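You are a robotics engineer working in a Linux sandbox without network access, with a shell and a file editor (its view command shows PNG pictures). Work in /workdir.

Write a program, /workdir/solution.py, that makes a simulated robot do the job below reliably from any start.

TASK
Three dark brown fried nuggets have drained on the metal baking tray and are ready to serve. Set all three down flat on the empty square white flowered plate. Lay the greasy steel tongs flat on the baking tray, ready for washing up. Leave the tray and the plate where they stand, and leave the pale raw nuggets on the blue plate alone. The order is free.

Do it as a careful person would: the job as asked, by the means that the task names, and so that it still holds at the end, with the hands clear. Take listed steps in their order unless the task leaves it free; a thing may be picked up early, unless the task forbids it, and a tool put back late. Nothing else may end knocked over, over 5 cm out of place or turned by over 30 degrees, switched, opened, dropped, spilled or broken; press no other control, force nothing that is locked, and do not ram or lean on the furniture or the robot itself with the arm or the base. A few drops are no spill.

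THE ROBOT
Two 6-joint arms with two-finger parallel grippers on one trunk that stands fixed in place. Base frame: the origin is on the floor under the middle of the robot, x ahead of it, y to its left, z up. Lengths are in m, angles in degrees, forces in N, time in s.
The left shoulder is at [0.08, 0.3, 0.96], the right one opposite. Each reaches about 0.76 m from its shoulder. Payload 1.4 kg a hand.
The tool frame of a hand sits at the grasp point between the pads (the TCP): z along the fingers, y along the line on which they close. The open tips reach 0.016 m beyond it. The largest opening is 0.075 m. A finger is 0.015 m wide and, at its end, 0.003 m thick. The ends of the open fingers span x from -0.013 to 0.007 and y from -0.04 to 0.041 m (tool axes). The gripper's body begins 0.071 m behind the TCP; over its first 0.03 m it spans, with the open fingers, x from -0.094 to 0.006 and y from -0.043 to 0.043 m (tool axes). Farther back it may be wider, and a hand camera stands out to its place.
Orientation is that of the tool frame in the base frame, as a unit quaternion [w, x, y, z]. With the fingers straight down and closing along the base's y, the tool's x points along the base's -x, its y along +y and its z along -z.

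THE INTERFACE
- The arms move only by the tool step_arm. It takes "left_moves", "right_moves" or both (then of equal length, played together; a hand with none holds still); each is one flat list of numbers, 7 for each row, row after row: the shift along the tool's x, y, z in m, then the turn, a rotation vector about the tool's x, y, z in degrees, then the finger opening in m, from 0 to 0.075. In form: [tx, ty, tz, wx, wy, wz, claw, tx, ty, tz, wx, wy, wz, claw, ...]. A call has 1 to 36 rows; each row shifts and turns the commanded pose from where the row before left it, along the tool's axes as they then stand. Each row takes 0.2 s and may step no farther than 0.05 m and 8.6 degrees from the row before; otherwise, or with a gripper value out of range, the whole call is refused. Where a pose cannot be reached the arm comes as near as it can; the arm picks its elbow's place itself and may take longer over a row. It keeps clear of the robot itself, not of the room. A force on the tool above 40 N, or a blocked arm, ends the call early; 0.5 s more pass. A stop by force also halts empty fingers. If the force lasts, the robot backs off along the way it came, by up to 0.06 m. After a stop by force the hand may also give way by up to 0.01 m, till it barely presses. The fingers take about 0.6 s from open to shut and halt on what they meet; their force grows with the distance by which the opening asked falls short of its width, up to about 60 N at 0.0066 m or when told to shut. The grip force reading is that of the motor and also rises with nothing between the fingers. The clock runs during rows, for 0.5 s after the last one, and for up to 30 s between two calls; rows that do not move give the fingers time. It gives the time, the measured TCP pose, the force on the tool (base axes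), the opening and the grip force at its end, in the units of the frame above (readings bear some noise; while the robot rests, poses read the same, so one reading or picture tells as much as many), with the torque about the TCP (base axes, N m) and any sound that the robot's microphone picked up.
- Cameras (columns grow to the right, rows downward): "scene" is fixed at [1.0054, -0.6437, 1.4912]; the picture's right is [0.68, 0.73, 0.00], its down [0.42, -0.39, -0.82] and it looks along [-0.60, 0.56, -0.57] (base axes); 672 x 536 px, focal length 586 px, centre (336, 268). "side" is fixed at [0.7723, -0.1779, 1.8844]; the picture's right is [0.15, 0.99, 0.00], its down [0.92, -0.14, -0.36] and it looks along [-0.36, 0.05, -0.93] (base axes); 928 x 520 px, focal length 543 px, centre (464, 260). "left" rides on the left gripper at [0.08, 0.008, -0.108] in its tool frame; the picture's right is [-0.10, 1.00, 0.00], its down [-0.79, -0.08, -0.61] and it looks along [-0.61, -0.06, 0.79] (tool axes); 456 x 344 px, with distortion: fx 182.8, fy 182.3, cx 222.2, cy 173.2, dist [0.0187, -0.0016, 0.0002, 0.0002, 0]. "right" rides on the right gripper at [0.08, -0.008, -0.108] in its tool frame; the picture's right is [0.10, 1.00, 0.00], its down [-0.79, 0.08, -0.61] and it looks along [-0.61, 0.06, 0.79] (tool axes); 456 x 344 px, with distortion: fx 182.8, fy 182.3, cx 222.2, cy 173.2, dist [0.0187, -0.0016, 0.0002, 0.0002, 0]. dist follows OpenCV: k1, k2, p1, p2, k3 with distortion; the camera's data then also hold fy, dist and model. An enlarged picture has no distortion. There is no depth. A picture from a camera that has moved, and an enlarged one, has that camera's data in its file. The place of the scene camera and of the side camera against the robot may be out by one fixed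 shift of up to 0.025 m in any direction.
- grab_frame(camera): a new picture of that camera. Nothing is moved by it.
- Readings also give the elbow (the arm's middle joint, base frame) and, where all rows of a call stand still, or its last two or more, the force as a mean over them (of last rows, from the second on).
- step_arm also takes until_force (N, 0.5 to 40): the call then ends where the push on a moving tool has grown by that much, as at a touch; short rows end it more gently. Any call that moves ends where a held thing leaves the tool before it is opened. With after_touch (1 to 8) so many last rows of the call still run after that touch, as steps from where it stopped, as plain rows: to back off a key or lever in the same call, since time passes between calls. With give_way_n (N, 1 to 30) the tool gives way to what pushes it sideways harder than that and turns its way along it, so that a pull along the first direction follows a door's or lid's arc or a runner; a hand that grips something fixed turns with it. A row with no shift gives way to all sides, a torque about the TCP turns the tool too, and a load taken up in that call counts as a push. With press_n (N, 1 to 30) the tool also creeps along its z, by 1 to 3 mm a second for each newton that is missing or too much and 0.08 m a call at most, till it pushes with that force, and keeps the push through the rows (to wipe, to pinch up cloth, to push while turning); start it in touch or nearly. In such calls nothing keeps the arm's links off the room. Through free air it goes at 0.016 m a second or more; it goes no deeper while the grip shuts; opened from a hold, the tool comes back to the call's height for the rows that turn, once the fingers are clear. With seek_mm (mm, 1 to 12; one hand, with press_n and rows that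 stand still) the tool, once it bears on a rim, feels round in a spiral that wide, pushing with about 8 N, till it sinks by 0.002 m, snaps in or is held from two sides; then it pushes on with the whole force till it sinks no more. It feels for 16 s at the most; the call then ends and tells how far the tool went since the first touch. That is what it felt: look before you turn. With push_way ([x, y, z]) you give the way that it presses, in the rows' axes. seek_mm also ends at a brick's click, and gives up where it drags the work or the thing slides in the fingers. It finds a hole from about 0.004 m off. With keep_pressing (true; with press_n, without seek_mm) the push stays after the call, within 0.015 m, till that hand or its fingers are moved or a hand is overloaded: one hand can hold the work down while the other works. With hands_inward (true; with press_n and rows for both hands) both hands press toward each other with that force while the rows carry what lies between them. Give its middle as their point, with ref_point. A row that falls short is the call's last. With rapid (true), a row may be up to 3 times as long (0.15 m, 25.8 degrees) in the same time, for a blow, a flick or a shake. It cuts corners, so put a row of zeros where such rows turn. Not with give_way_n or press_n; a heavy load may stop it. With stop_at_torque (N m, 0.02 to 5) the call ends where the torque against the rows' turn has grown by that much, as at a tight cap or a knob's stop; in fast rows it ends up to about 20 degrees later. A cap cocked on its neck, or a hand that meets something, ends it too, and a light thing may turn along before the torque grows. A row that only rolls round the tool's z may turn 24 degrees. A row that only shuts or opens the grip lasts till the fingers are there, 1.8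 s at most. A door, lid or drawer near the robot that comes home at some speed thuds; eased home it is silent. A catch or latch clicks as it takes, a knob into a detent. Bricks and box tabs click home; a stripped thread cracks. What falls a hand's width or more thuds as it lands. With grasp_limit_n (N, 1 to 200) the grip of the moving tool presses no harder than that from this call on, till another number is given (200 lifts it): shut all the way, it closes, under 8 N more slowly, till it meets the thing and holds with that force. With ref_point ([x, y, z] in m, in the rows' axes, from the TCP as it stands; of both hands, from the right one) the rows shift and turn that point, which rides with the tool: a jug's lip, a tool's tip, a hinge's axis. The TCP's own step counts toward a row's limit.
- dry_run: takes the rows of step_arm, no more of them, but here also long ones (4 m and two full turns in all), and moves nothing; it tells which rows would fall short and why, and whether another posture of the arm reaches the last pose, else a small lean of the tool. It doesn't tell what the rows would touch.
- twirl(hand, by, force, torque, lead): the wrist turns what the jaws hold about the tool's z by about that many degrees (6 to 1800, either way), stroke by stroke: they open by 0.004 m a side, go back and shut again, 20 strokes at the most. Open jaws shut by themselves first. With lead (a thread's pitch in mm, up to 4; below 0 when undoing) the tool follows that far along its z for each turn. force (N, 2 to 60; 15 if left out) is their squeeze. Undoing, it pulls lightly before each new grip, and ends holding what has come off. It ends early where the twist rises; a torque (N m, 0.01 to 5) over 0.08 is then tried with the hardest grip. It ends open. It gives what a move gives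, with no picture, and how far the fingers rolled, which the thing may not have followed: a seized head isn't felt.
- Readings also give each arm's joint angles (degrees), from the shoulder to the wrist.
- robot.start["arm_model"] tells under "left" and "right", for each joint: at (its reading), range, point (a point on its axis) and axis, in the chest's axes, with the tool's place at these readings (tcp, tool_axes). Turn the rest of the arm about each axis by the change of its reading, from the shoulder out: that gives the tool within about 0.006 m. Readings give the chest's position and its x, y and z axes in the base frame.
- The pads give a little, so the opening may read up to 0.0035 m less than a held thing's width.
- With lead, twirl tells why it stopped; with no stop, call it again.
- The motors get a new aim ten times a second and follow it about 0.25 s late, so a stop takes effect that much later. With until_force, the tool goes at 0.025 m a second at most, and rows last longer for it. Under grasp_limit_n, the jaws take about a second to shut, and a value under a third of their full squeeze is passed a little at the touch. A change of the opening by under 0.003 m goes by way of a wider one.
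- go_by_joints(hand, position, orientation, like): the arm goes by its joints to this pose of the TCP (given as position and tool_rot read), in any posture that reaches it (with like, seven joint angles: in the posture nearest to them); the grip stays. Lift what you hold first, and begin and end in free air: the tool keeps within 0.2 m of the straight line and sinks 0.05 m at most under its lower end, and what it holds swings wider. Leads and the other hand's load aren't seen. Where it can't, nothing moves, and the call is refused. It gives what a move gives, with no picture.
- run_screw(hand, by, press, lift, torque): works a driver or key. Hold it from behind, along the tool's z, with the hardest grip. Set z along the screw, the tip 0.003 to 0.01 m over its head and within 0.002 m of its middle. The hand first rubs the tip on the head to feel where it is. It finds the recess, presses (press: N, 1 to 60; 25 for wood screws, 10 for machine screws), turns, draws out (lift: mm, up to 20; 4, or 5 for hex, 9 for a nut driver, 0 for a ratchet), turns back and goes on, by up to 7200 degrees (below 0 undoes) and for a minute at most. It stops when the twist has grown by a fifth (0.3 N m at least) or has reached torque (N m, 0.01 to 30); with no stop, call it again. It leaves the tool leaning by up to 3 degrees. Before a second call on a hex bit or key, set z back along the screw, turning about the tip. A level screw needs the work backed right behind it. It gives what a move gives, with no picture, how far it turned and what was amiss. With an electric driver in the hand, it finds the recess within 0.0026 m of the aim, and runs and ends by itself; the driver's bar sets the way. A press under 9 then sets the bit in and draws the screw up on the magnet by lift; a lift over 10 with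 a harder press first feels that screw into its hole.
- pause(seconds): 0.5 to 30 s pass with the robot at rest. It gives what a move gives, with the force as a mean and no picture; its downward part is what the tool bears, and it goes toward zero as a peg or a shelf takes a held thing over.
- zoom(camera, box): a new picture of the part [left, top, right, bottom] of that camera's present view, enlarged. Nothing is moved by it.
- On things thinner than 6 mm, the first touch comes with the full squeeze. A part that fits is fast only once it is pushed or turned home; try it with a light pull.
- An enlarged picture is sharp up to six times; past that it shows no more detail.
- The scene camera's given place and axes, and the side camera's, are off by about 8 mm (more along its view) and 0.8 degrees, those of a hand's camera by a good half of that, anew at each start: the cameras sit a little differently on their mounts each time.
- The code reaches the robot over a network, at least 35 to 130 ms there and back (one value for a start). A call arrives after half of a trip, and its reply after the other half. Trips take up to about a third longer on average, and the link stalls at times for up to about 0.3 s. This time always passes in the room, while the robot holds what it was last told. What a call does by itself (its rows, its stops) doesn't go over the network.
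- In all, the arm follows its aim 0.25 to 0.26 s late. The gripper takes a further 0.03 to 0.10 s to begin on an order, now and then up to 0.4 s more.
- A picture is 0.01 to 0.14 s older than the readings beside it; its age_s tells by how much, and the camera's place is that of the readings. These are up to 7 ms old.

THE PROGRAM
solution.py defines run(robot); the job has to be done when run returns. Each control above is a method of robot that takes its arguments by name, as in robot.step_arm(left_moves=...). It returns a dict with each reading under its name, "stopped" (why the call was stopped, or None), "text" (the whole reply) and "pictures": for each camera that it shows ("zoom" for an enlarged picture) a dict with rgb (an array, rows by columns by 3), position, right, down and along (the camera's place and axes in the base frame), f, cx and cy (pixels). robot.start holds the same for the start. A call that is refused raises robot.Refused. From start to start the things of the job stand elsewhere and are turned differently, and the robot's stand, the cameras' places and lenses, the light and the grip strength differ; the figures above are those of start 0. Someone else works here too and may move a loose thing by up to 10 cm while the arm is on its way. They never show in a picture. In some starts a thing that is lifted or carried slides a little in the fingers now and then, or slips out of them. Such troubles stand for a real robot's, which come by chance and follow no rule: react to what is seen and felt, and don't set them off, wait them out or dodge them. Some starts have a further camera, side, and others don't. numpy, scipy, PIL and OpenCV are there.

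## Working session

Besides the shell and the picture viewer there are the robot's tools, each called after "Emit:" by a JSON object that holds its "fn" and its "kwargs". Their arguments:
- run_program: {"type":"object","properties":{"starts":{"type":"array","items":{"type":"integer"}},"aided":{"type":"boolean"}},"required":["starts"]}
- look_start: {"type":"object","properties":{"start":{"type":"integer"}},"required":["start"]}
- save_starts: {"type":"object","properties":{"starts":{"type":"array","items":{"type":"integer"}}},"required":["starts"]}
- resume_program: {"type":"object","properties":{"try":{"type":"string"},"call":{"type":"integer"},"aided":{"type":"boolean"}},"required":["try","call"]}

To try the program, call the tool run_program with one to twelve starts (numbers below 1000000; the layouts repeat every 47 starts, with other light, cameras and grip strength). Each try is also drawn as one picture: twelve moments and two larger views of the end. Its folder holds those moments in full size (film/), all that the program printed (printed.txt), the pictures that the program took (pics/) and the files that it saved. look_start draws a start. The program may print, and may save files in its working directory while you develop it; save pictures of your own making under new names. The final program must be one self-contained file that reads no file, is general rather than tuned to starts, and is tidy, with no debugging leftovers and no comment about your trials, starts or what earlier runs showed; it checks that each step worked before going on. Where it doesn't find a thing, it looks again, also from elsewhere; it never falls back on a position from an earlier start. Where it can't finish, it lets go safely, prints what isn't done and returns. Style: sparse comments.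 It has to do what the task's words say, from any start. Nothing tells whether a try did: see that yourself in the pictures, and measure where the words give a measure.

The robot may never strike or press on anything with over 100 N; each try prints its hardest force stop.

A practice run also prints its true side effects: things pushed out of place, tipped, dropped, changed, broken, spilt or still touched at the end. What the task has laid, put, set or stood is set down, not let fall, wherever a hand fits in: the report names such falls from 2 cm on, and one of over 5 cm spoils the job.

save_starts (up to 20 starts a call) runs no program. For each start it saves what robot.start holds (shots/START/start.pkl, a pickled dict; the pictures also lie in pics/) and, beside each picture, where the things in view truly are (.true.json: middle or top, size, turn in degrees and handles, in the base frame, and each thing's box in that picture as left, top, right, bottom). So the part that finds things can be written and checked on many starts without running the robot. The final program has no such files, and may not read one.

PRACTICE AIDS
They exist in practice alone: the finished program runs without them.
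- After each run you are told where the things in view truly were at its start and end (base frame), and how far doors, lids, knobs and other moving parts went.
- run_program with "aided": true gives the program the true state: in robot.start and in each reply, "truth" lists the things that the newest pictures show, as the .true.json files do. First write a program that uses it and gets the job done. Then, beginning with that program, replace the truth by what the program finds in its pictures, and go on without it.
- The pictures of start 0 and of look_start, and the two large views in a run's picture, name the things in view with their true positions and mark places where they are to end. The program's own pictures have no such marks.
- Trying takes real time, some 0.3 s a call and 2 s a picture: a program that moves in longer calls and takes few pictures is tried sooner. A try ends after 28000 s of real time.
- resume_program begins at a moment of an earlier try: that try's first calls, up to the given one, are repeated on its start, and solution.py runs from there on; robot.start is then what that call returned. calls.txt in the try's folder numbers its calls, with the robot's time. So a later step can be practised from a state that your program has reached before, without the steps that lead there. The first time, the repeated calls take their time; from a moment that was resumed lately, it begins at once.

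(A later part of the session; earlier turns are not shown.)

Emit:
{"fn": "run_program", "kwargs": {"starts": [2018,2066,2114,2154,2174,2233,2298,2310,2369,2423,2484,2524]}}

```text
start 2018: the program ran to its end; ended at 227 s after 139 calls; force stops 0; side effects: none; picture: runs/031_start2018/film.png
truly, at the start (base frame, m): fried chicken nugget middle [0.39, -0.13, 0.934], turned -90.0 degrees; nugget plate top [0.48, -0.363, 0.919], turned -85.0 degrees; fried chicken nugget middle [0.41, -0.03, 0.933], turned -90.0 degrees; fried chicken nugget middle [0.49, -0.1, 0.933], turned -90.0 degrees; tongs middle [0.666, 0.145, 0.928], turned -8.0 degrees; baking sheet top [0.5, -0.08, 0.918], turned 0.0 degrees; tea towel middle [0.499, 0.46, 0.917]; square flowered plate middle [0.48, -0.363, 0.929], turned -85.0 degrees; kitchen scale tare button middle [0.669, 0.325, 0.933], slid to -0.0 (shut 0.0, open 0.002); baking tray middle [0.5, -0.08, 0.923], turned 0.0 degrees
truly, at the end (base frame, m): fried chicken nugget middle [0.524, -0.397, 0.935], turned -157.0 degrees; nugget plate top [0.48, -0.363, 0.919], turned -85.0 degrees; fried chicken nugget middle [0.502, -0.324, 0.934], turned -124.0 degrees; fried chicken nugget middle [0.439, -0.387, 0.934], turned -99.0 degrees; tongs middle [0.504, -0.059, 0.932], turned -26.0 degrees; baking sheet top [0.5, -0.08, 0.918], turned 0.0 degrees; tea towel middle [0.499, 0.46, 0.917]; square flowered plate middle [0.48, -0.363, 0.929], turned -85.0 degrees; trivet middle [0.54, 0.77, 0.923], turned -90.0 degrees
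truly, parts that move: kitchen scale tare button slides from 0 (shut) to 2 (open) mm: -0 at the start, -0 to -0 on the way, -0 at the end; right cupboard door turns from 0 (shut) to 108 (open) degrees: 0 at the start, 0 to 0 on the way, 0 at the end
Done: the nuggets are on the plate and the tongs on the tray.

start 2066: the program ran to its end; ended at 245 s after 156 calls; force stops 0; side effects: none; picture: runs/031_start2066/film.png
truly, at the start (base frame, m): fried chicken nugget middle [0.49, -0.08, 0.934], turned -90.0 degrees; nugget plate top [0.571, -0.321, 0.919], turned 91.0 degrees; fried chicken nugget middle [0.51, 0.02, 0.933], turned -90.0 degrees; fried chicken nugget middle [0.59, -0.05, 0.933], turned -90.0 degrees; tongs middle [0.601, 0.197, 0.928], turned -158.0 degrees; baking sheet top [0.6, -0.03, 0.918], turned 0.0 degrees; square flowered plate middle [0.571, -0.321, 0.929], turned 91.0 degrees; tea towel middle [0.599, 0.51, 0.917]; kitchen scale tare button middle [0.769, 0.375, 0.933], slid to -0.0 (shut 0.0, open 0.002); baking tray middle [0.6, -0.03, 0.923], turned 0.0 degrees; left cupboard door middle [0.522, 0.245, 0.513], turned to 0.0 degrees (shut 0.0, open 108.0); right cupboard door middle [0.522, -0.211, 0.513], turned to 0.0 degrees (shut 0.0, open 108.0)
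truly, at the end (base frame, m): fried chicken nugget middle [0.607, -0.348, 0.935], turned -170.0 degrees; nugget plate top [0.571, -0.32, 0.919], turned 91.0 degrees; fried chicken nugget middle [0.567, -0.275, 0.934], turned -103.0 degrees; fried chicken nugget middle [0.521, -0.356, 0.934], turned -123.0 degrees; tongs middle [0.601, -0.05, 0.932], turned 155.0 degrees; baking sheet top [0.6, -0.03, 0.918], turned 0.0 degrees; tea towel middle [0.599, 0.51, 0.917]; square flowered plate middle [0.571, -0.32, 0.929], turned 91.0 degrees
truly, parts that move: kitchen scale tare button slides from 0 (shut) to 2 (open) mm: -0 at the start, -0 to -0 on the way, -0 at the end; left cupboard door turns from 0 (shut) to 108 (open) degrees: 0 at the start, 0 to 0 on the way, 0 at the end; right cupboard door turns from 0 (shut) to 108 (open) degrees: 0 at the start, 0 to 0 on the way, 0 at the end; top drawer slides from 0 (shut) to 475 (open) mm: 0 at the start, 0 to 0 on the way, 0 at the end
Done: the nuggets are on the plate and the tongs on the tray.

start 2114: the program ran to its end; ended at 359 s after 213 calls; force stops 0; side effects: none; picture: runs/031_start2114/film.png
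truly, at the start (base frame, m): fried chicken nugget middle [0.49, -0.03, 0.934], turned -90.0 degrees; nugget plate top [0.605, -0.26, 0.919], turned -90.0 degrees; fried chicken nugget middle [0.51, 0.07, 0.933], turned -90.0 degrees; fried chicken nugget middle [0.59, 0.0, 0.933], turned -90.0 degrees; tongs middle [0.629, 0.271, 0.928], turned 14.0 degrees; baking sheet top [0.6, 0.02, 0.918], turned 0.0 degrees; square flowered plate middle [0.605, -0.26, 0.929], turned -90.0 degrees; tea towel middle [0.599, 0.56, 0.917]; baking tray middle [0.6, 0.02, 0.923], turned 0.0 degrees; left cupboard door middle [0.522, 0.295, 0.513], turned to 0.0 degrees (shut 0.0, open 108.0); kitchen scale tare button middle [0.769, 0.425, 0.933], slid to -0.0 (shut 0.0, open 0.002)
truly, at the end (base frame, m): fried chicken nugget middle [0.643, -0.281, 0.935], turned -172.0 degrees; nugget plate top [0.606, -0.26, 0.919], turned -90.0 degrees; fried chicken nugget middle [0.567, -0.288, 0.934], turned -124.0 degrees; fried chicken nugget middle [0.589, -0.214, 0.934], turned -151.0 degrees; tongs middle [0.603, 0.046, 0.932], turned -25.0 degrees; baking sheet top [0.6, 0.02, 0.918], turned 0.0 degrees; tea towel middle [0.599, 0.56, 0.917]
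truly, parts that move: left cupboard door turns from 0 (shut) to 108 (open) degrees: 0 at the start, 0 to 0 on the way, 0 at the end; kitchen scale tare button slides from 0 (shut) to 2 (open) mm: -0 at the start, -0 to -0 on the way, -0 at the end; right cupboard door turns from 0 (shut) to 108 (open) degrees: 0 at the start, 0 to 0 on the way, 0 at the end
Setback: the tongs have slid in the fingers
Done: the nuggets are on the plate and the tongs on the tray.

start 2154: the program ran to its end; ended at 381 s after 239 calls; force stops 0; side effects: none; picture: runs/031_start2154/film.png
truly, at the start (base frame, m): fried chicken nugget middle [0.54, 0.02, 0.934], turned -90.0 degrees; nugget plate top [0.655, -0.21, 0.919], turned -90.0 degrees; fried chicken nugget middle [0.56, 0.12, 0.933], turned -90.0 degrees; fried chicken nugget middle [0.64, 0.05, 0.933], turned -90.0 degrees; tongs middle [0.677, 0.306, 0.928], turned 18.0 degrees; baking sheet top [0.65, 0.07, 0.918], turned 0.0 degrees; square flowered plate middle [0.655, -0.21, 0.929], turned -90.0 degrees; baking tray middle [0.65, 0.07, 0.923], turned 0.0 degrees; tea towel middle [0.649, 0.61, 0.917]; left cupboard door middle [0.572, 0.345, 0.513], turned to 0.0 degrees (shut 0.0, open 108.0)
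truly, at the end (base frame, m): fried chicken nugget middle [0.669, -0.258, 0.935], turned -132.0 degrees; nugget plate top [0.655, -0.21, 0.919], turned -90.0 degrees; fried chicken nugget middle [0.642, -0.166, 0.934], turned -8.0 degrees; fried chicken nugget middle [0.599, -0.234, 0.934], turned -158.0 degrees; tongs middle [0.653, 0.099, 0.932], turned -26.0 degrees; baking sheet top [0.651, 0.07, 0.918], turned 0.0 degrees; tea towel middle [0.649, 0.61, 0.917]
truly, parts that move: left cupboard door turns from 0 (shut) to 108 (open) degrees: 0 at the start, 0 to 0 on the way, 0 at the end; right cupboard door turns from 0 (shut) to 108 (open) degrees: 0 at the start, 0 to 0 on the way, 0 at the end; kitchen scale tare button slides from 0 (shut) to 2 (open) mm: -0 at the start, -0 to -0 on the way, -0 at the end
Setback: the nugget may have been moved
Done: the nuggets are on the plate and the tongs on the tray.

start 2174: the program ran to its end; ended at 357 s after 209 calls; force stops 0; side effects: none; picture: runs/031_start2174/film.png
truly, at the start (base frame, m): fried chicken nugget middle [0.49, 0.07, 0.934], turned -90.0 degrees; nugget plate top [0.605, -0.16, 0.919], turned -90.0 degrees; fried chicken nugget middle [0.51, 0.17, 0.933], turned -90.0 degrees; fried chicken nugget middle [0.59, 0.1, 0.933], turned -90.0 degrees; tongs middle [0.729, 0.378, 0.928], turned 1.0 degrees; baking sheet top [0.6, 0.12, 0.918], turned 0.0 degrees; square flowered plate middle [0.605, -0.16, 0.929], turned -90.0 degrees; baking tray middle [0.6, 0.12, 0.923], turned 0.0 degrees; left cupboard door middle [0.522, 0.395, 0.513], turned to 0.0 degrees (shut 0.0, open 108.0)
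truly, at the end (base frame, m): fried chicken nugget middle [0.644, -0.186, 0.935], turned -152.0 degrees; nugget plate top [0.605, -0.16, 0.919], turned -90.0 degrees; fried chicken nugget middle [0.606, -0.111, 0.934], turned -155.0 degrees; fried chicken nugget middle [0.557, -0.18, 0.934], turned -127.0 degrees; tongs middle [0.607, 0.146, 0.932], turned -23.0 degrees; baking sheet top [0.6, 0.12, 0.918], turned 0.0 degrees; tea towel middle [0.599, 0.66, 0.917]
truly, parts that move: left cupboard door turns from 0 (shut) to 108 (open) degrees: 0 at the start, 0 to 0 on the way, 0 at the end; right cupboard door turns from 0 (shut) to 108 (open) degrees: 0 at the start, 0 to 0 on the way, 0 at the end; kitchen scale tare button slides from 0 (shut) to 2 (open) mm: -0 at the start, -0 to -0 on the way, -0 at the end
Setback: the nugget may have been moved
Done: the nuggets are on the plate and the tongs on the tray.

start 2233: the program ran to its end; ended at 340 s after 205 calls; force stops 0; side effects: none; picture: runs/031_start2233/film.png
truly, at the start (base frame, m): fried chicken nugget middle [0.49, 0.07, 0.934], turned -90.0 degrees; nugget plate top [0.574, -0.19, 0.919], turned -180.0 degrees; fried chicken nugget middle [0.51, 0.17, 0.933], turned -90.0 degrees; fried chicken nugget middle [0.59, 0.1, 0.933], turned -90.0 degrees; tongs middle [0.672, 0.351, 0.928], turned 26.0 degrees; baking sheet top [0.6, 0.12, 0.918], turned 0.0 degrees; square flowered plate middle [0.574, -0.19, 0.929], turned -180.0 degrees; baking tray middle [0.6, 0.12, 0.923], turned 0.0 degrees; left cupboard door middle [0.522, 0.395, 0.513], turned to 0.0 degrees (shut 0.0, open 108.0)
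truly, at the end (base frame, m): fried chicken nugget middle [0.61, -0.224, 0.935], turned -120.0 degrees; nugget plate top [0.574, -0.19, 0.919], turned -180.0 degrees; fried chicken nugget middle [0.579, -0.141, 0.934], turned -13.0 degrees; fried chicken nugget middle [0.526, -0.216, 0.934], turned -123.0 degrees; tongs middle [0.589, 0.114, 0.932], turned 24.0 degrees; baking sheet top [0.6, 0.12, 0.918], turned 0.0 degrees; tea towel middle [0.599, 0.66, 0.917]
truly, parts that move: left cupboard door turns from 0 (shut) to 108 (open) degrees: 0 at the start, 0 to 0 on the way, 0 at the end; right cupboard door turns from 0 (shut) to 108 (open) degrees: 0 at the start, 0 to 0 on the way, 0 at the end; kitchen scale tare button slides from 0 (shut) to 2 (open) mm: -0 at the start, -0 to -0 on the way, -0 at the end
Done: the nuggets are on the plate and the tongs on the tray.

start 2298: the program ran to its end; ended at 243 s after 153 calls; force stops 0; side effects: none; picture: runs/031_start2298/film.png
truly, at the start (base frame, m): fried chicken nugget middle [0.54, -0.18, 0.934], turned -90.0 degrees; nugget plate top [0.655, -0.41, 0.919], turned -90.0 degrees; fried chicken nugget middle [0.56, -0.08, 0.933], turned -90.0 degrees; fried chicken nugget middle [0.64, -0.15, 0.933], turned -90.0 degrees; tongs middle [0.804, 0.079, 0.928], turned -7.0 degrees; baking sheet top [0.65, -0.13, 0.918], turned 0.0 degrees; tea towel middle [0.649, 0.41, 0.917]; square flowered plate middle [0.655, -0.41, 0.929], turned -90.0 degrees; baking tray middle [0.65, -0.13, 0.923], turned 0.0 degrees; kitchen scale tare button middle [0.819, 0.275, 0.933], slid to -0.0 (shut 0.0, open 0.002); left cupboard door middle [0.572, 0.145, 0.513], turned to 0.0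 degrees (shut 0.0, open 108.0)
truly, at the end (base frame, m): fried chicken nugget middle [0.642, -0.457, 0.935], turned -51.0 degrees; nugget plate top [0.655, -0.41, 0.919], turned -90.0 degrees; fried chicken nugget middle [0.671, -0.37, 0.934], turned 177.0 degrees; fried chicken nugget middle [0.597, -0.39, 0.934], turned -106.0 degrees; tongs middle [0.651, -0.114, 0.932], turned -24.0 degrees; baking sheet top [0.65, -0.13, 0.918], turned 0.0 degrees; tea towel middle [0.649, 0.41, 0.917]; square flowered plate middle [0.655, -0.41, 0.929], turned -90.0 degrees
truly, parts that move: kitchen scale tare button slides from 0 (shut) to 2 (open) mm: -0 at the start, -0 to -0 on the way, -0 at the end; left cupboard door turns from 0 (shut) to 108 (open) degrees: 0 at the start, 0 to 0 on the way, 0 at the end; right cupboard door turns from 0 (shut) to 108 (open) degrees: 0 at the start, 0 to 0 on the way, 0 at the end
Done: the nuggets are on the plate and the tongs on the tray.

start 2310: the program ran to its end; ended at 253 s after 166 calls; force stops 0; side effects: none; picture: runs/031_start2310/film.png
truly, at the start (base frame, m): fried chicken nugget middle [0.49, -0.13, 0.934], turned -90.0 degrees; nugget plate top [0.605, -0.36, 0.919], turned -90.0 degrees; fried chicken nugget middle [0.51, -0.03, 0.933], turned -90.0 degrees; fried chicken nugget middle [0.59, -0.1, 0.933], turned -90.0 degrees; tongs middle [0.765, 0.13, 0.928], turned 7.0 degrees; baking sheet top [0.6, -0.08, 0.918], turned 0.0 degrees; tea towel middle [0.599, 0.46, 0.917]; square flowered plate middle [0.605, -0.36, 0.929], turned -90.0 degrees; baking tray middle [0.6, -0.08, 0.923], turned 0.0 degrees; kitchen scale tare button middle [0.769, 0.325, 0.933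], slid to -0.0 (shut 0.0, open 0.002); left cupboard door middle [0.522, 0.195, 0.513], turned to 0.0 degrees (shut 0.0, open 108.0); right cupboard door middle [0.522, -0.261, 0.513], turned to 0.0 degrees (shut 0.0, open 108.0)
truly, at the end (base frame, m): fried chicken nugget middle [0.632, -0.392, 0.935], turned 174.0 degrees; nugget plate top [0.605, -0.36, 0.919], turned -90.0 degrees; fried chicken nugget middle [0.648, -0.323, 0.934], turned 173.0 degrees; fried chicken nugget middle [0.562, -0.353, 0.934], turned -102.0 degrees; tongs middle [0.602, -0.069, 0.932], turned -25.0 degrees; baking sheet top [0.6, -0.08, 0.918], turned 0.0 degrees; tea towel middle [0.599, 0.46, 0.917]; square flowered plate middle [0.605, -0.36, 0.929], turned -90.0 degrees
truly, parts that move: kitchen scale tare button slides from 0 (shut) to 2 (open) mm: -0 at the start, -0 to -0 on the way, -0 at the end; left cupboard door turns from 0 (shut) to 108 (open) degrees: 0 at the start, 0 to 0 on the way, 0 at the end; right cupboard door turns from 0 (shut) to 108 (open) degrees: 0 at the start, 0 to 0 on the way, 0 at the end; top drawer slides from 0 (shut) to 475 (open) mm: 0 at the start, 0 to 0 on the way, 0 at the end
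Done: the nuggets are on the plate and the tongs on the tray.

start 2369: the program ran to its end; ended at 313 s after 185 calls; force stops 0; side effects: none; picture: runs/031_start2369/film.png
truly, at the start (base frame, m): fried chicken nugget middle [0.49, 0.07, 0.934], turned -90.0 degrees; nugget plate top [0.605, -0.16, 0.919], turned -90.0 degrees; fried chicken nugget middle [0.51, 0.17, 0.933], turned -90.0 degrees; fried chicken nugget middle [0.59, 0.1, 0.933], turned -90.0 degrees; tongs middle [0.701, 0.378, 0.928], turned -156.0 degrees; baking sheet top [0.6, 0.12, 0.918], turned 0.0 degrees; square flowered plate middle [0.605, -0.16, 0.929], turned -90.0 degrees; baking tray middle [0.6, 0.12, 0.923], turned 0.0 degrees; left cupboard door middle [0.522, 0.395, 0.513], turned to 0.0 degrees (shut 0.0, open 108.0)
truly, at the end (base frame, m): fried chicken nugget middle [0.637, -0.202, 0.935], turned -121.0 degrees; nugget plate top [0.609, -0.16, 0.919], turned -90.0 degrees; fried chicken nugget middle [0.633, -0.113, 0.934], turned -129.0 degrees; fried chicken nugget middle [0.558, -0.159, 0.934], turned -131.0 degrees; tongs middle [0.607, 0.121, 0.932], turned -156.0 degrees; baking sheet top [0.6, 0.12, 0.918], turned 0.0 degrees; tea towel middle [0.599, 0.66, 0.917]
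truly, parts that move: left cupboard door turns from 0 (shut) to 108 (open) degrees: 0 at the start, 0 to 0 on the way, 0 at the end; right cupboard door turns from 0 (shut) to 108 (open) degrees: 0 at the start, 0 to 0 on the way, 0 at the end; kitchen scale tare button slides from 0 (shut) to 2 (open) mm: -0 at the start, -0 to -0 on the way, -0 at the end
Done: the nuggets are on the plate and the tongs on the tray.

start 2423: the program ran to its end; ended at 299 s after 197 calls; force stops 0; side effects: none; picture: runs/031_start2423/film.png
truly, at the start (base frame, m): fried chicken nugget middle [0.49, -0.03, 0.934], turned -90.0 degrees; nugget plate top [0.605, -0.26, 0.919], turned -90.0 degrees; fried chicken nugget middle [0.51, 0.07, 0.933], turned -90.0 degrees; fried chicken nugget middle [0.59, 0.0, 0.933], turned -90.0 degrees; tongs middle [0.681, 0.249, 0.928], turned -164.0 degrees; baking sheet top [0.6, 0.02, 0.918], turned 0.0 degrees; square flowered plate middle [0.605, -0.26, 0.929], turned -90.0 degrees; tea towel middle [0.599, 0.56, 0.917]; baking tray middle [0.6, 0.02, 0.923], turned 0.0 degrees; left cupboard door middle [0.522, 0.295, 0.513], turned to 0.0 degrees (shut 0.0, open 108.0); kitchen scale tare button middle [0.769, 0.425, 0.933], slid to -0.0 (shut 0.0, open 0.002)
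truly, at the end (base frame, m): fried chicken nugget middle [0.638, -0.289, 0.935], turned -159.0 degrees; nugget plate top [0.605, -0.26, 0.919], turned -90.0 degrees; fried chicken nugget middle [0.614, -0.213, 0.934], turned -163.0 degrees; fried chicken nugget middle [0.556, -0.274, 0.934], turned -150.0 degrees; tongs middle [0.601, 0.002, 0.932], turned 155.0 degrees; baking sheet top [0.6, 0.02, 0.918], turned 0.0 degrees; tea towel middle [0.599, 0.56, 0.917]; square flowered plate middle [0.605, -0.26, 0.929], turned -90.0 degrees
truly, parts that move: left cupboard door turns from 0 (shut) to 108 (open) degrees: 0 at the start, 0 to 0 on the way, 0 at the end; kitchen scale tare button slides from 0 (shut) to 2 (open) mm: -0 at the start, -0 to -0 on the way, -0 at the end; right cupboard door turns from 0 (shut) to 108 (open) degrees: 0 at the start, 0 to 0 on the way, 0 at the end
Done: the nuggets are on the plate and the tongs on the tray.

start 2484: the program ran to its end; ended at 237 s after 161 calls; force stops 0; side effects: none; picture: runs/031_start2484/film.png
truly, at the start (base frame, m): fried chicken nugget middle [0.49, -0.23, 0.934], turned -90.0 degrees; nugget plate top [0.605, -0.46, 0.919], turned -90.0 degrees; fried chicken nugget middle [0.51, -0.13, 0.933], turned -90.0 degrees; fried chicken nugget middle [0.59, -0.2, 0.933], turned -90.0 degrees; tongs middle [0.793, 0.063, 0.928], turned -175.0 degrees; baking sheet top [0.6, -0.18, 0.918], turned 0.0 degrees; tea towel middle [0.599, 0.36, 0.917]; baking tray middle [0.6, -0.18, 0.923], turned 0.0 degrees; square flowered plate middle [0.605, -0.46, 0.929], turned -90.0 degrees; kitchen scale tare button middle [0.769, 0.225, 0.933], slid to -0.0 (shut 0.0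, open 0.002); right cupboard door middle [0.522, -0.361, 0.513], turned to 0.0 degrees (shut 0.0, open 108.0); left cupboard door middle [0.522, 0.095, 0.513], turned to 0.0 degrees (shut 0.0, open 108.0); trivet middle [0.64, 0.67, 0.923], turned -90.0 degrees
truly, at the end (base frame, m): fried chicken nugget middle [0.609, -0.502, 0.935], turned -53.0 degrees; nugget plate top [0.605, -0.46, 0.919], turned -90.0 degrees; fried chicken nugget middle [0.567, -0.44, 0.934], turned 169.0 degrees; fried chicken nugget middle [0.645, -0.417, 0.934], turned -155.0 degrees; tongs middle [0.602, -0.21, 0.932], turned 156.0 degrees; baking sheet top [0.601, -0.18, 0.918], turned 0.0 degrees; square flowered plate middle [0.605, -0.46, 0.929], turned -90.0 degrees; tea towel middle [0.599, 0.36, 0.917]
truly, parts that move: kitchen scale tare button slides from 0 (shut) to 2 (open) mm: -0 at the start, -0 to -0 on the way, -0 at the end; right cupboard door turns from 0 (shut) to 108 (open) degrees: 0 at the start, 0 to 0 on the way, 0 at the end; left cupboard door turns from 0 (shut) to 108 (open) degrees: 0 at the start, 0 to 0 on the way, 0 at the end
Done: the nuggets are on the plate and the tongs on the tray.

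start 2524: the program ran to its end; ended at 305 s after 203 calls; force stops 0; side effects: none; picture: runs/031_start2524/film.png
truly, at the start (base frame, m): fried chicken nugget middle [0.49, -0.03, 0.934], turned -90.0 degrees; nugget plate top [0.605, -0.26, 0.919], turned -90.0 degrees; fried chicken nugget middle [0.51, 0.07, 0.933], turned -90.0 degrees; fried chicken nugget middle [0.59, 0.0, 0.933], turned -90.0 degrees; tongs middle [0.702, 0.332, 0.928], turned -7.0 degrees; baking sheet top [0.6, 0.02, 0.918], turned 0.0 degrees; square flowered plate middle [0.605, -0.26, 0.929], turned -90.0 degrees; tea towel middle [0.599, 0.56, 0.917]; baking tray middle [0.6, 0.02, 0.923], turned 0.0 degrees; left cupboard door middle [0.522, 0.295, 0.513], turned to 0.0 degrees (shut 0.0, open 108.0); kitchen scale tare button middle [0.769, 0.425, 0.933], slid to -0.0 (shut 0.0, open 0.002)
truly, at the end (base frame, m): fried chicken nugget middle [0.639, -0.301, 0.935], turned -170.0 degrees; nugget plate top [0.604, -0.259, 0.919], turned -89.0 degrees; fried chicken nugget middle [0.626, -0.212, 0.934], turned -121.0 degrees; fried chicken nugget middle [0.555, -0.266, 0.934], turned -90.0 degrees; tongs middle [0.602, 0.039, 0.932], turned -24.0 degrees; baking sheet top [0.6, 0.02, 0.918], turned 0.0 degrees; tea towel middle [0.599, 0.56, 0.917]
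truly, parts that move: left cupboard door turns from 0 (shut) to 108 (open) degrees: 0 at the start, 0 to 0 on the way, 0 at the end; kitchen scale tare button slides from 0 (shut) to 2 (open) mm: -0 at the start, -0 to -0 on the way, -0 at the end; right cupboard door turns from 0 (shut) to 108 (open) degrees: 0 at the start, 0 to 0 on the way, 0 at the end
Setback: the tongs have slid in the fingers
Done: the nuggets are on the plate and the tongs on the tray.
```

```bash
cd /workdir/dev; cp ../solution.py /workdir/dev/good_031.py; R="031_*" python3 sumry.py | sed 's/ s\[[^ ]*//g' | cut -c1-330 | tr -d '\n' | sed 's/031_start/\n/g; s/  */ /g'
```

```text
2018 @3 Pr0.6(99,24,0) w46 w46 @30 Pr0.4(92,16,0) w44 still[0,0]0.45/0.65 w44 @56 Pr0.6(89,20,-4) w46 w46 @80 Tside 0.48/0.62 m-141 Pl1.4(-7,40,0) i[3,-13]-2/0.58 Pl1.5(-9,40,0) h[4,6]1/0.81 w13 w13 E2687:85 k90 k86 k89 k85 k84 k87 k89 k92 w13 Tside 0.64/0.66 m28 @139 <<Done: the nuggets are on the plate and the tongs on the tray.>> END cpu 46.005
2066 @7 Pr1.2(91,32,0) w45 still[-0,0]0.44/0.69 w45 @36 Pr1.4(83,40,-4) w44 still[-0,-0]0.51/0.69 w44 @64 Pr4.6(72,40,-12) w45 w44 @91 Tside 0.56/0.62 m-181 Pl1.7(21,43,0) i[-7,8]-1/0.58 Pl1.8(20,40,0) h[-6,-2]0/0.61 w10 w10 E1115:85 k91 k91 k81 k82 k86 k88 k90 k91 k87 k89 w10 Tside 0.66/0.65 m29 @156 <<Done: the nuggets are on the plate and the tongs on the tray.>> END cpu 49.457
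2114 @7 Pr1.7(92,40,0) w44 still[-1,-1]0.46/0.70 w44 @39 Pr2.7(84,48,-4) w45 w44 @71 Pl3.6(-61,44,8) Pl3.8(-61,48,8) w45 w45 @98 Pr1.2(70,36,0) w43 w42 @122 Tside 0.56/0.60 m-186 Pl1.2(15,37,0) i[9,8]-1/0.61 Pl1.2(14,37,0) h[3,2]-0/0.72 w13 w13 E2397:24 <<the tongs have slid in the fingers>> Tside 0.54/0.61 m-186 Pl1.2(14,37,0) i[2,-6]-2/0.66 Pl1.2(12,37,0) h[2,5]1/0.74 w12 w12 E2251:95 k96 k96 k95 k92 k92 k93 k93 k84 k96 w12 Tside 0.76/0.65 m26 @213 <<Done: the nuggets are on the plate and the tongs on the tray.>> END cpu 68.678
2154 @7 Pr3.0(83,44,-8) w44 w44 @45 Pl3.7(-79,44,4) <<the nugget may have been moved>> @52 Pl4.1(-79,48,4) w44 w44 @79 Pr1.7(-11,44,4) w45 w45 @102 Pl7.2(-52,52,12) w44 w44 @136 Pr1.6(60,40,-4) w46 w46 @171 Tside 0.59/0.59 m-181 Pl1.8(18,40,0) i[12,10]-2/0.59 Pl2.0(17,40,0) h[4,4]-0/0.55 w13 w13 E2039:75 k88 k84 k90 k84 k68 k82 k82 k74 k87 w13 Tside 0.69/0.60 m23 @239 <<Done: the nuggets are on the plate and the tongs on the tray.>> END cpu 63.103
2174 @7 Pr2.5(92,40,-8) w44 w44 @32 Pl1.9(-79,28,0) Pl2.2(93,0,-12) w43 w43 @61 Pr1.2(61,40,0) w45 still[1,-0]0.47/0.71 w45 @87 Pl2.8(-67,44,4) <<the nugget may have been moved>> @94 Pl2.8(-67,44,4) w43 w43 @118 Pr1.2(64,40,0) w42 w42 @143 Tside 0.47/0.60 m-163 Pl2.3(2,43,0) i[20,11]2/0.54 Pl2.9(4,43,0) h[-0,2]0/0.49 w13 w13 E328:95 k100 k95 k89 k95 k94 k87 still[-1,1]0.46/0.62 E328:91 k94 k91 k95 w13 Tside 0.59/0.47 m24 Tscene 0.69/0.56 m25 @209 <<Done: the nuggets are on the plate and the tongs on the tray.>> END cpu 72.601
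2233 @7 Pr2.3(81,40,-8) w43 w43 @36 Pl1.8(-79,28,0) w46 w45 @59 Pr1.0(22,36,0) w46 w46 @87 Pl3.0(-70,44,4) w43 w43 @115 Pr1.2(60,36,-4) w43 w43 @144 Tside 0.52/0.50 m-197 Tscene 0.61/0.57 m-194 Pl1.4(25,40,0) i[15,9]1/0.60 Pl1.6(25,43,0) h[3,2]0/0.68 w13 w13 E2204:68 k83 still[0,-1]0.39/0.57 E2204:87 still[-0,0]0.39/0.57 E2204:82 still[-0,1]0.42/0.57 E2204:80 k84 k80 k86 w13 Tside 0.68/0.80 m28 @205 <<Done: the nuggets are on the plate and the tongs on the tray.>> END cpu 68.792
2298 @7 Pr2.3(90,40,-4) Pr2.7(-58,44,4) w47 w47 @35 Pr2.9(83,48,-4) w45 w45 @64 Pr5.4(64,44,-12) w50 w49 @92 Tside 0.56/0.56 m-131 Pl16.6(-7,49,-12) i[13,-12]-1/0.52 Pl31.9(-8,55,0) h[2,0]-1/0.51 w15 w15 E97:46 k19 k23 k37 k43 k47 k42 k35 k31 w15 Tside 0.60/0.61 m30 @153 <<Done: the nuggets are on the plate and the tongs on the tray.>> END cpu 45.543
2310 @7 Pr2.0(98,40,-4) w45 still[-0,0]0.45/0.72 w44 @40 Pr2.4(84,40,0) w46 still[-2,1]0.52/0.72 anew[-6,-251]0.28 w46 @69 Pr3.4(73,40,-8) w48 w48 @99 Tside 0.48/0.65 m-144 Pl7.5(7,46,-8) i[10,-8]-2/0.55 Pl7.9(6,46,-4) h[1,1]0/0.56 w15 w15 E98:45 k97 k88 k51 k62 k78 k80 k98 k98 k82 k78 w15 Tside 0.62/0.60 m26 @166 <<Done: the nuggets are on the plate and the tongs on the tray.>> END cpu 45.831
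2369 @7 Pr2.3(82,40,-4) Pr2.8(82,44,-8) w45 still[-1,1]0.41/0.64 w45 @37 Pl2.2(-80,24,4) w45 w45 @61 Pr2.3(84,44,-8) w44 still[-1,-0]0.46/0.64 w44 @83 Pl3.1(-69,44,4) w43 w44 @107 Pr1.3(65,40,0) w41 still[-0,0]0.43/0.65 w41 @129 Tside 0.54/0.59 m-217 Pl1.8(23,43,0) i[-10,-10]2/0.54 Pl1.9(24,46,0) h[-2,-1]0/0.59 w11 w11 E402:53 k78 k79 k65 k58 k52 still[0,-0]0.43/0.61 E402:61 k47 w11 Tside 0.50/0.64 m29 @185 <<Done: the nuggets are on the plate and the tongs on the tray.>> END cpu 59.216
2423 @7 Pr1.7(98,40,-4) Pr2.1(90,40,-4) w45 w44 @39 Pr2.9(75,48,-4) w46 still[0,-0]0.50/0.72 w46 @70 Pl3.7(-59,48,4) w44 w44 @99 Pr1.2(51,36,0) w43 w43 @130 Tside 0.48/0.64 m-173 Pl1.6(16,43,0) i[-5,-14]-0/0.57 Pl1.6(16,43,0) h[-6,-1]0/0.58 w11 w11 E475:83 k89 k82 k75 still[1,-0]0.45/0.60 E475:83 k80 k80 k88 k86 k82 k80 w11 Tside 0.52/0.67 m29 @197 <<Done: the nuggets are on the plate and the tongs on the tray.>> END cpu 56.344
2484 @7 Pr2.0(-76,40,8) w46 w46 @30 Pr2.7(83,28,0) w45 w45 @60 Pr2.9(77,40,-8) w48 w48 @86 Tside 0.46/0.64 m-167 Pl13.8(1,49,-8) i[-5,15]-0/0.48 Pl22.6(1,52,-8) h[2,-1]-0/0.47 w7 w7 E25:4 k82 k12 k77 k95 k15 k21 k66 k76 k94 k76 k82 w7 Tside 0.73/0.69 m27 @161 <<Done: the nuggets are on the plate and the tongs on the tray.>> END cpu 46.241
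2524 @7 Pr2.0(91,40,-4) w46 w45 @39 Pr2.7(77,44,-4) w46 still[1,0]0.50/0.68 w44 @69 Pr4.9(65,44,-12) w48 w48 @94 Tside 0.57/0.60 m-212 Pl1.6(-7,43,0) i[15,-6]2/0.53 Pl1.9(-5,40,0) h[9,-0]-0/0.53 w13 w13 E891:86 k92 k6 <<the tongs have slid in the fingers>> Tside 0.54/0.60 m-214 Pl1.9(-8,40,0) i[-1,-1]2/0.61 Pl1.8(-7,40,0) h[10,0]-0/0.40 w13 w13 E878:83 k94 k95 k91 k87 k87 k88 k79 k94 k89 k91 w13 Tside 0.68/0.67 m28 @203 <<Done: the nuggets are on the plate and the tongs on the tray.>> END cpu 61.163
```

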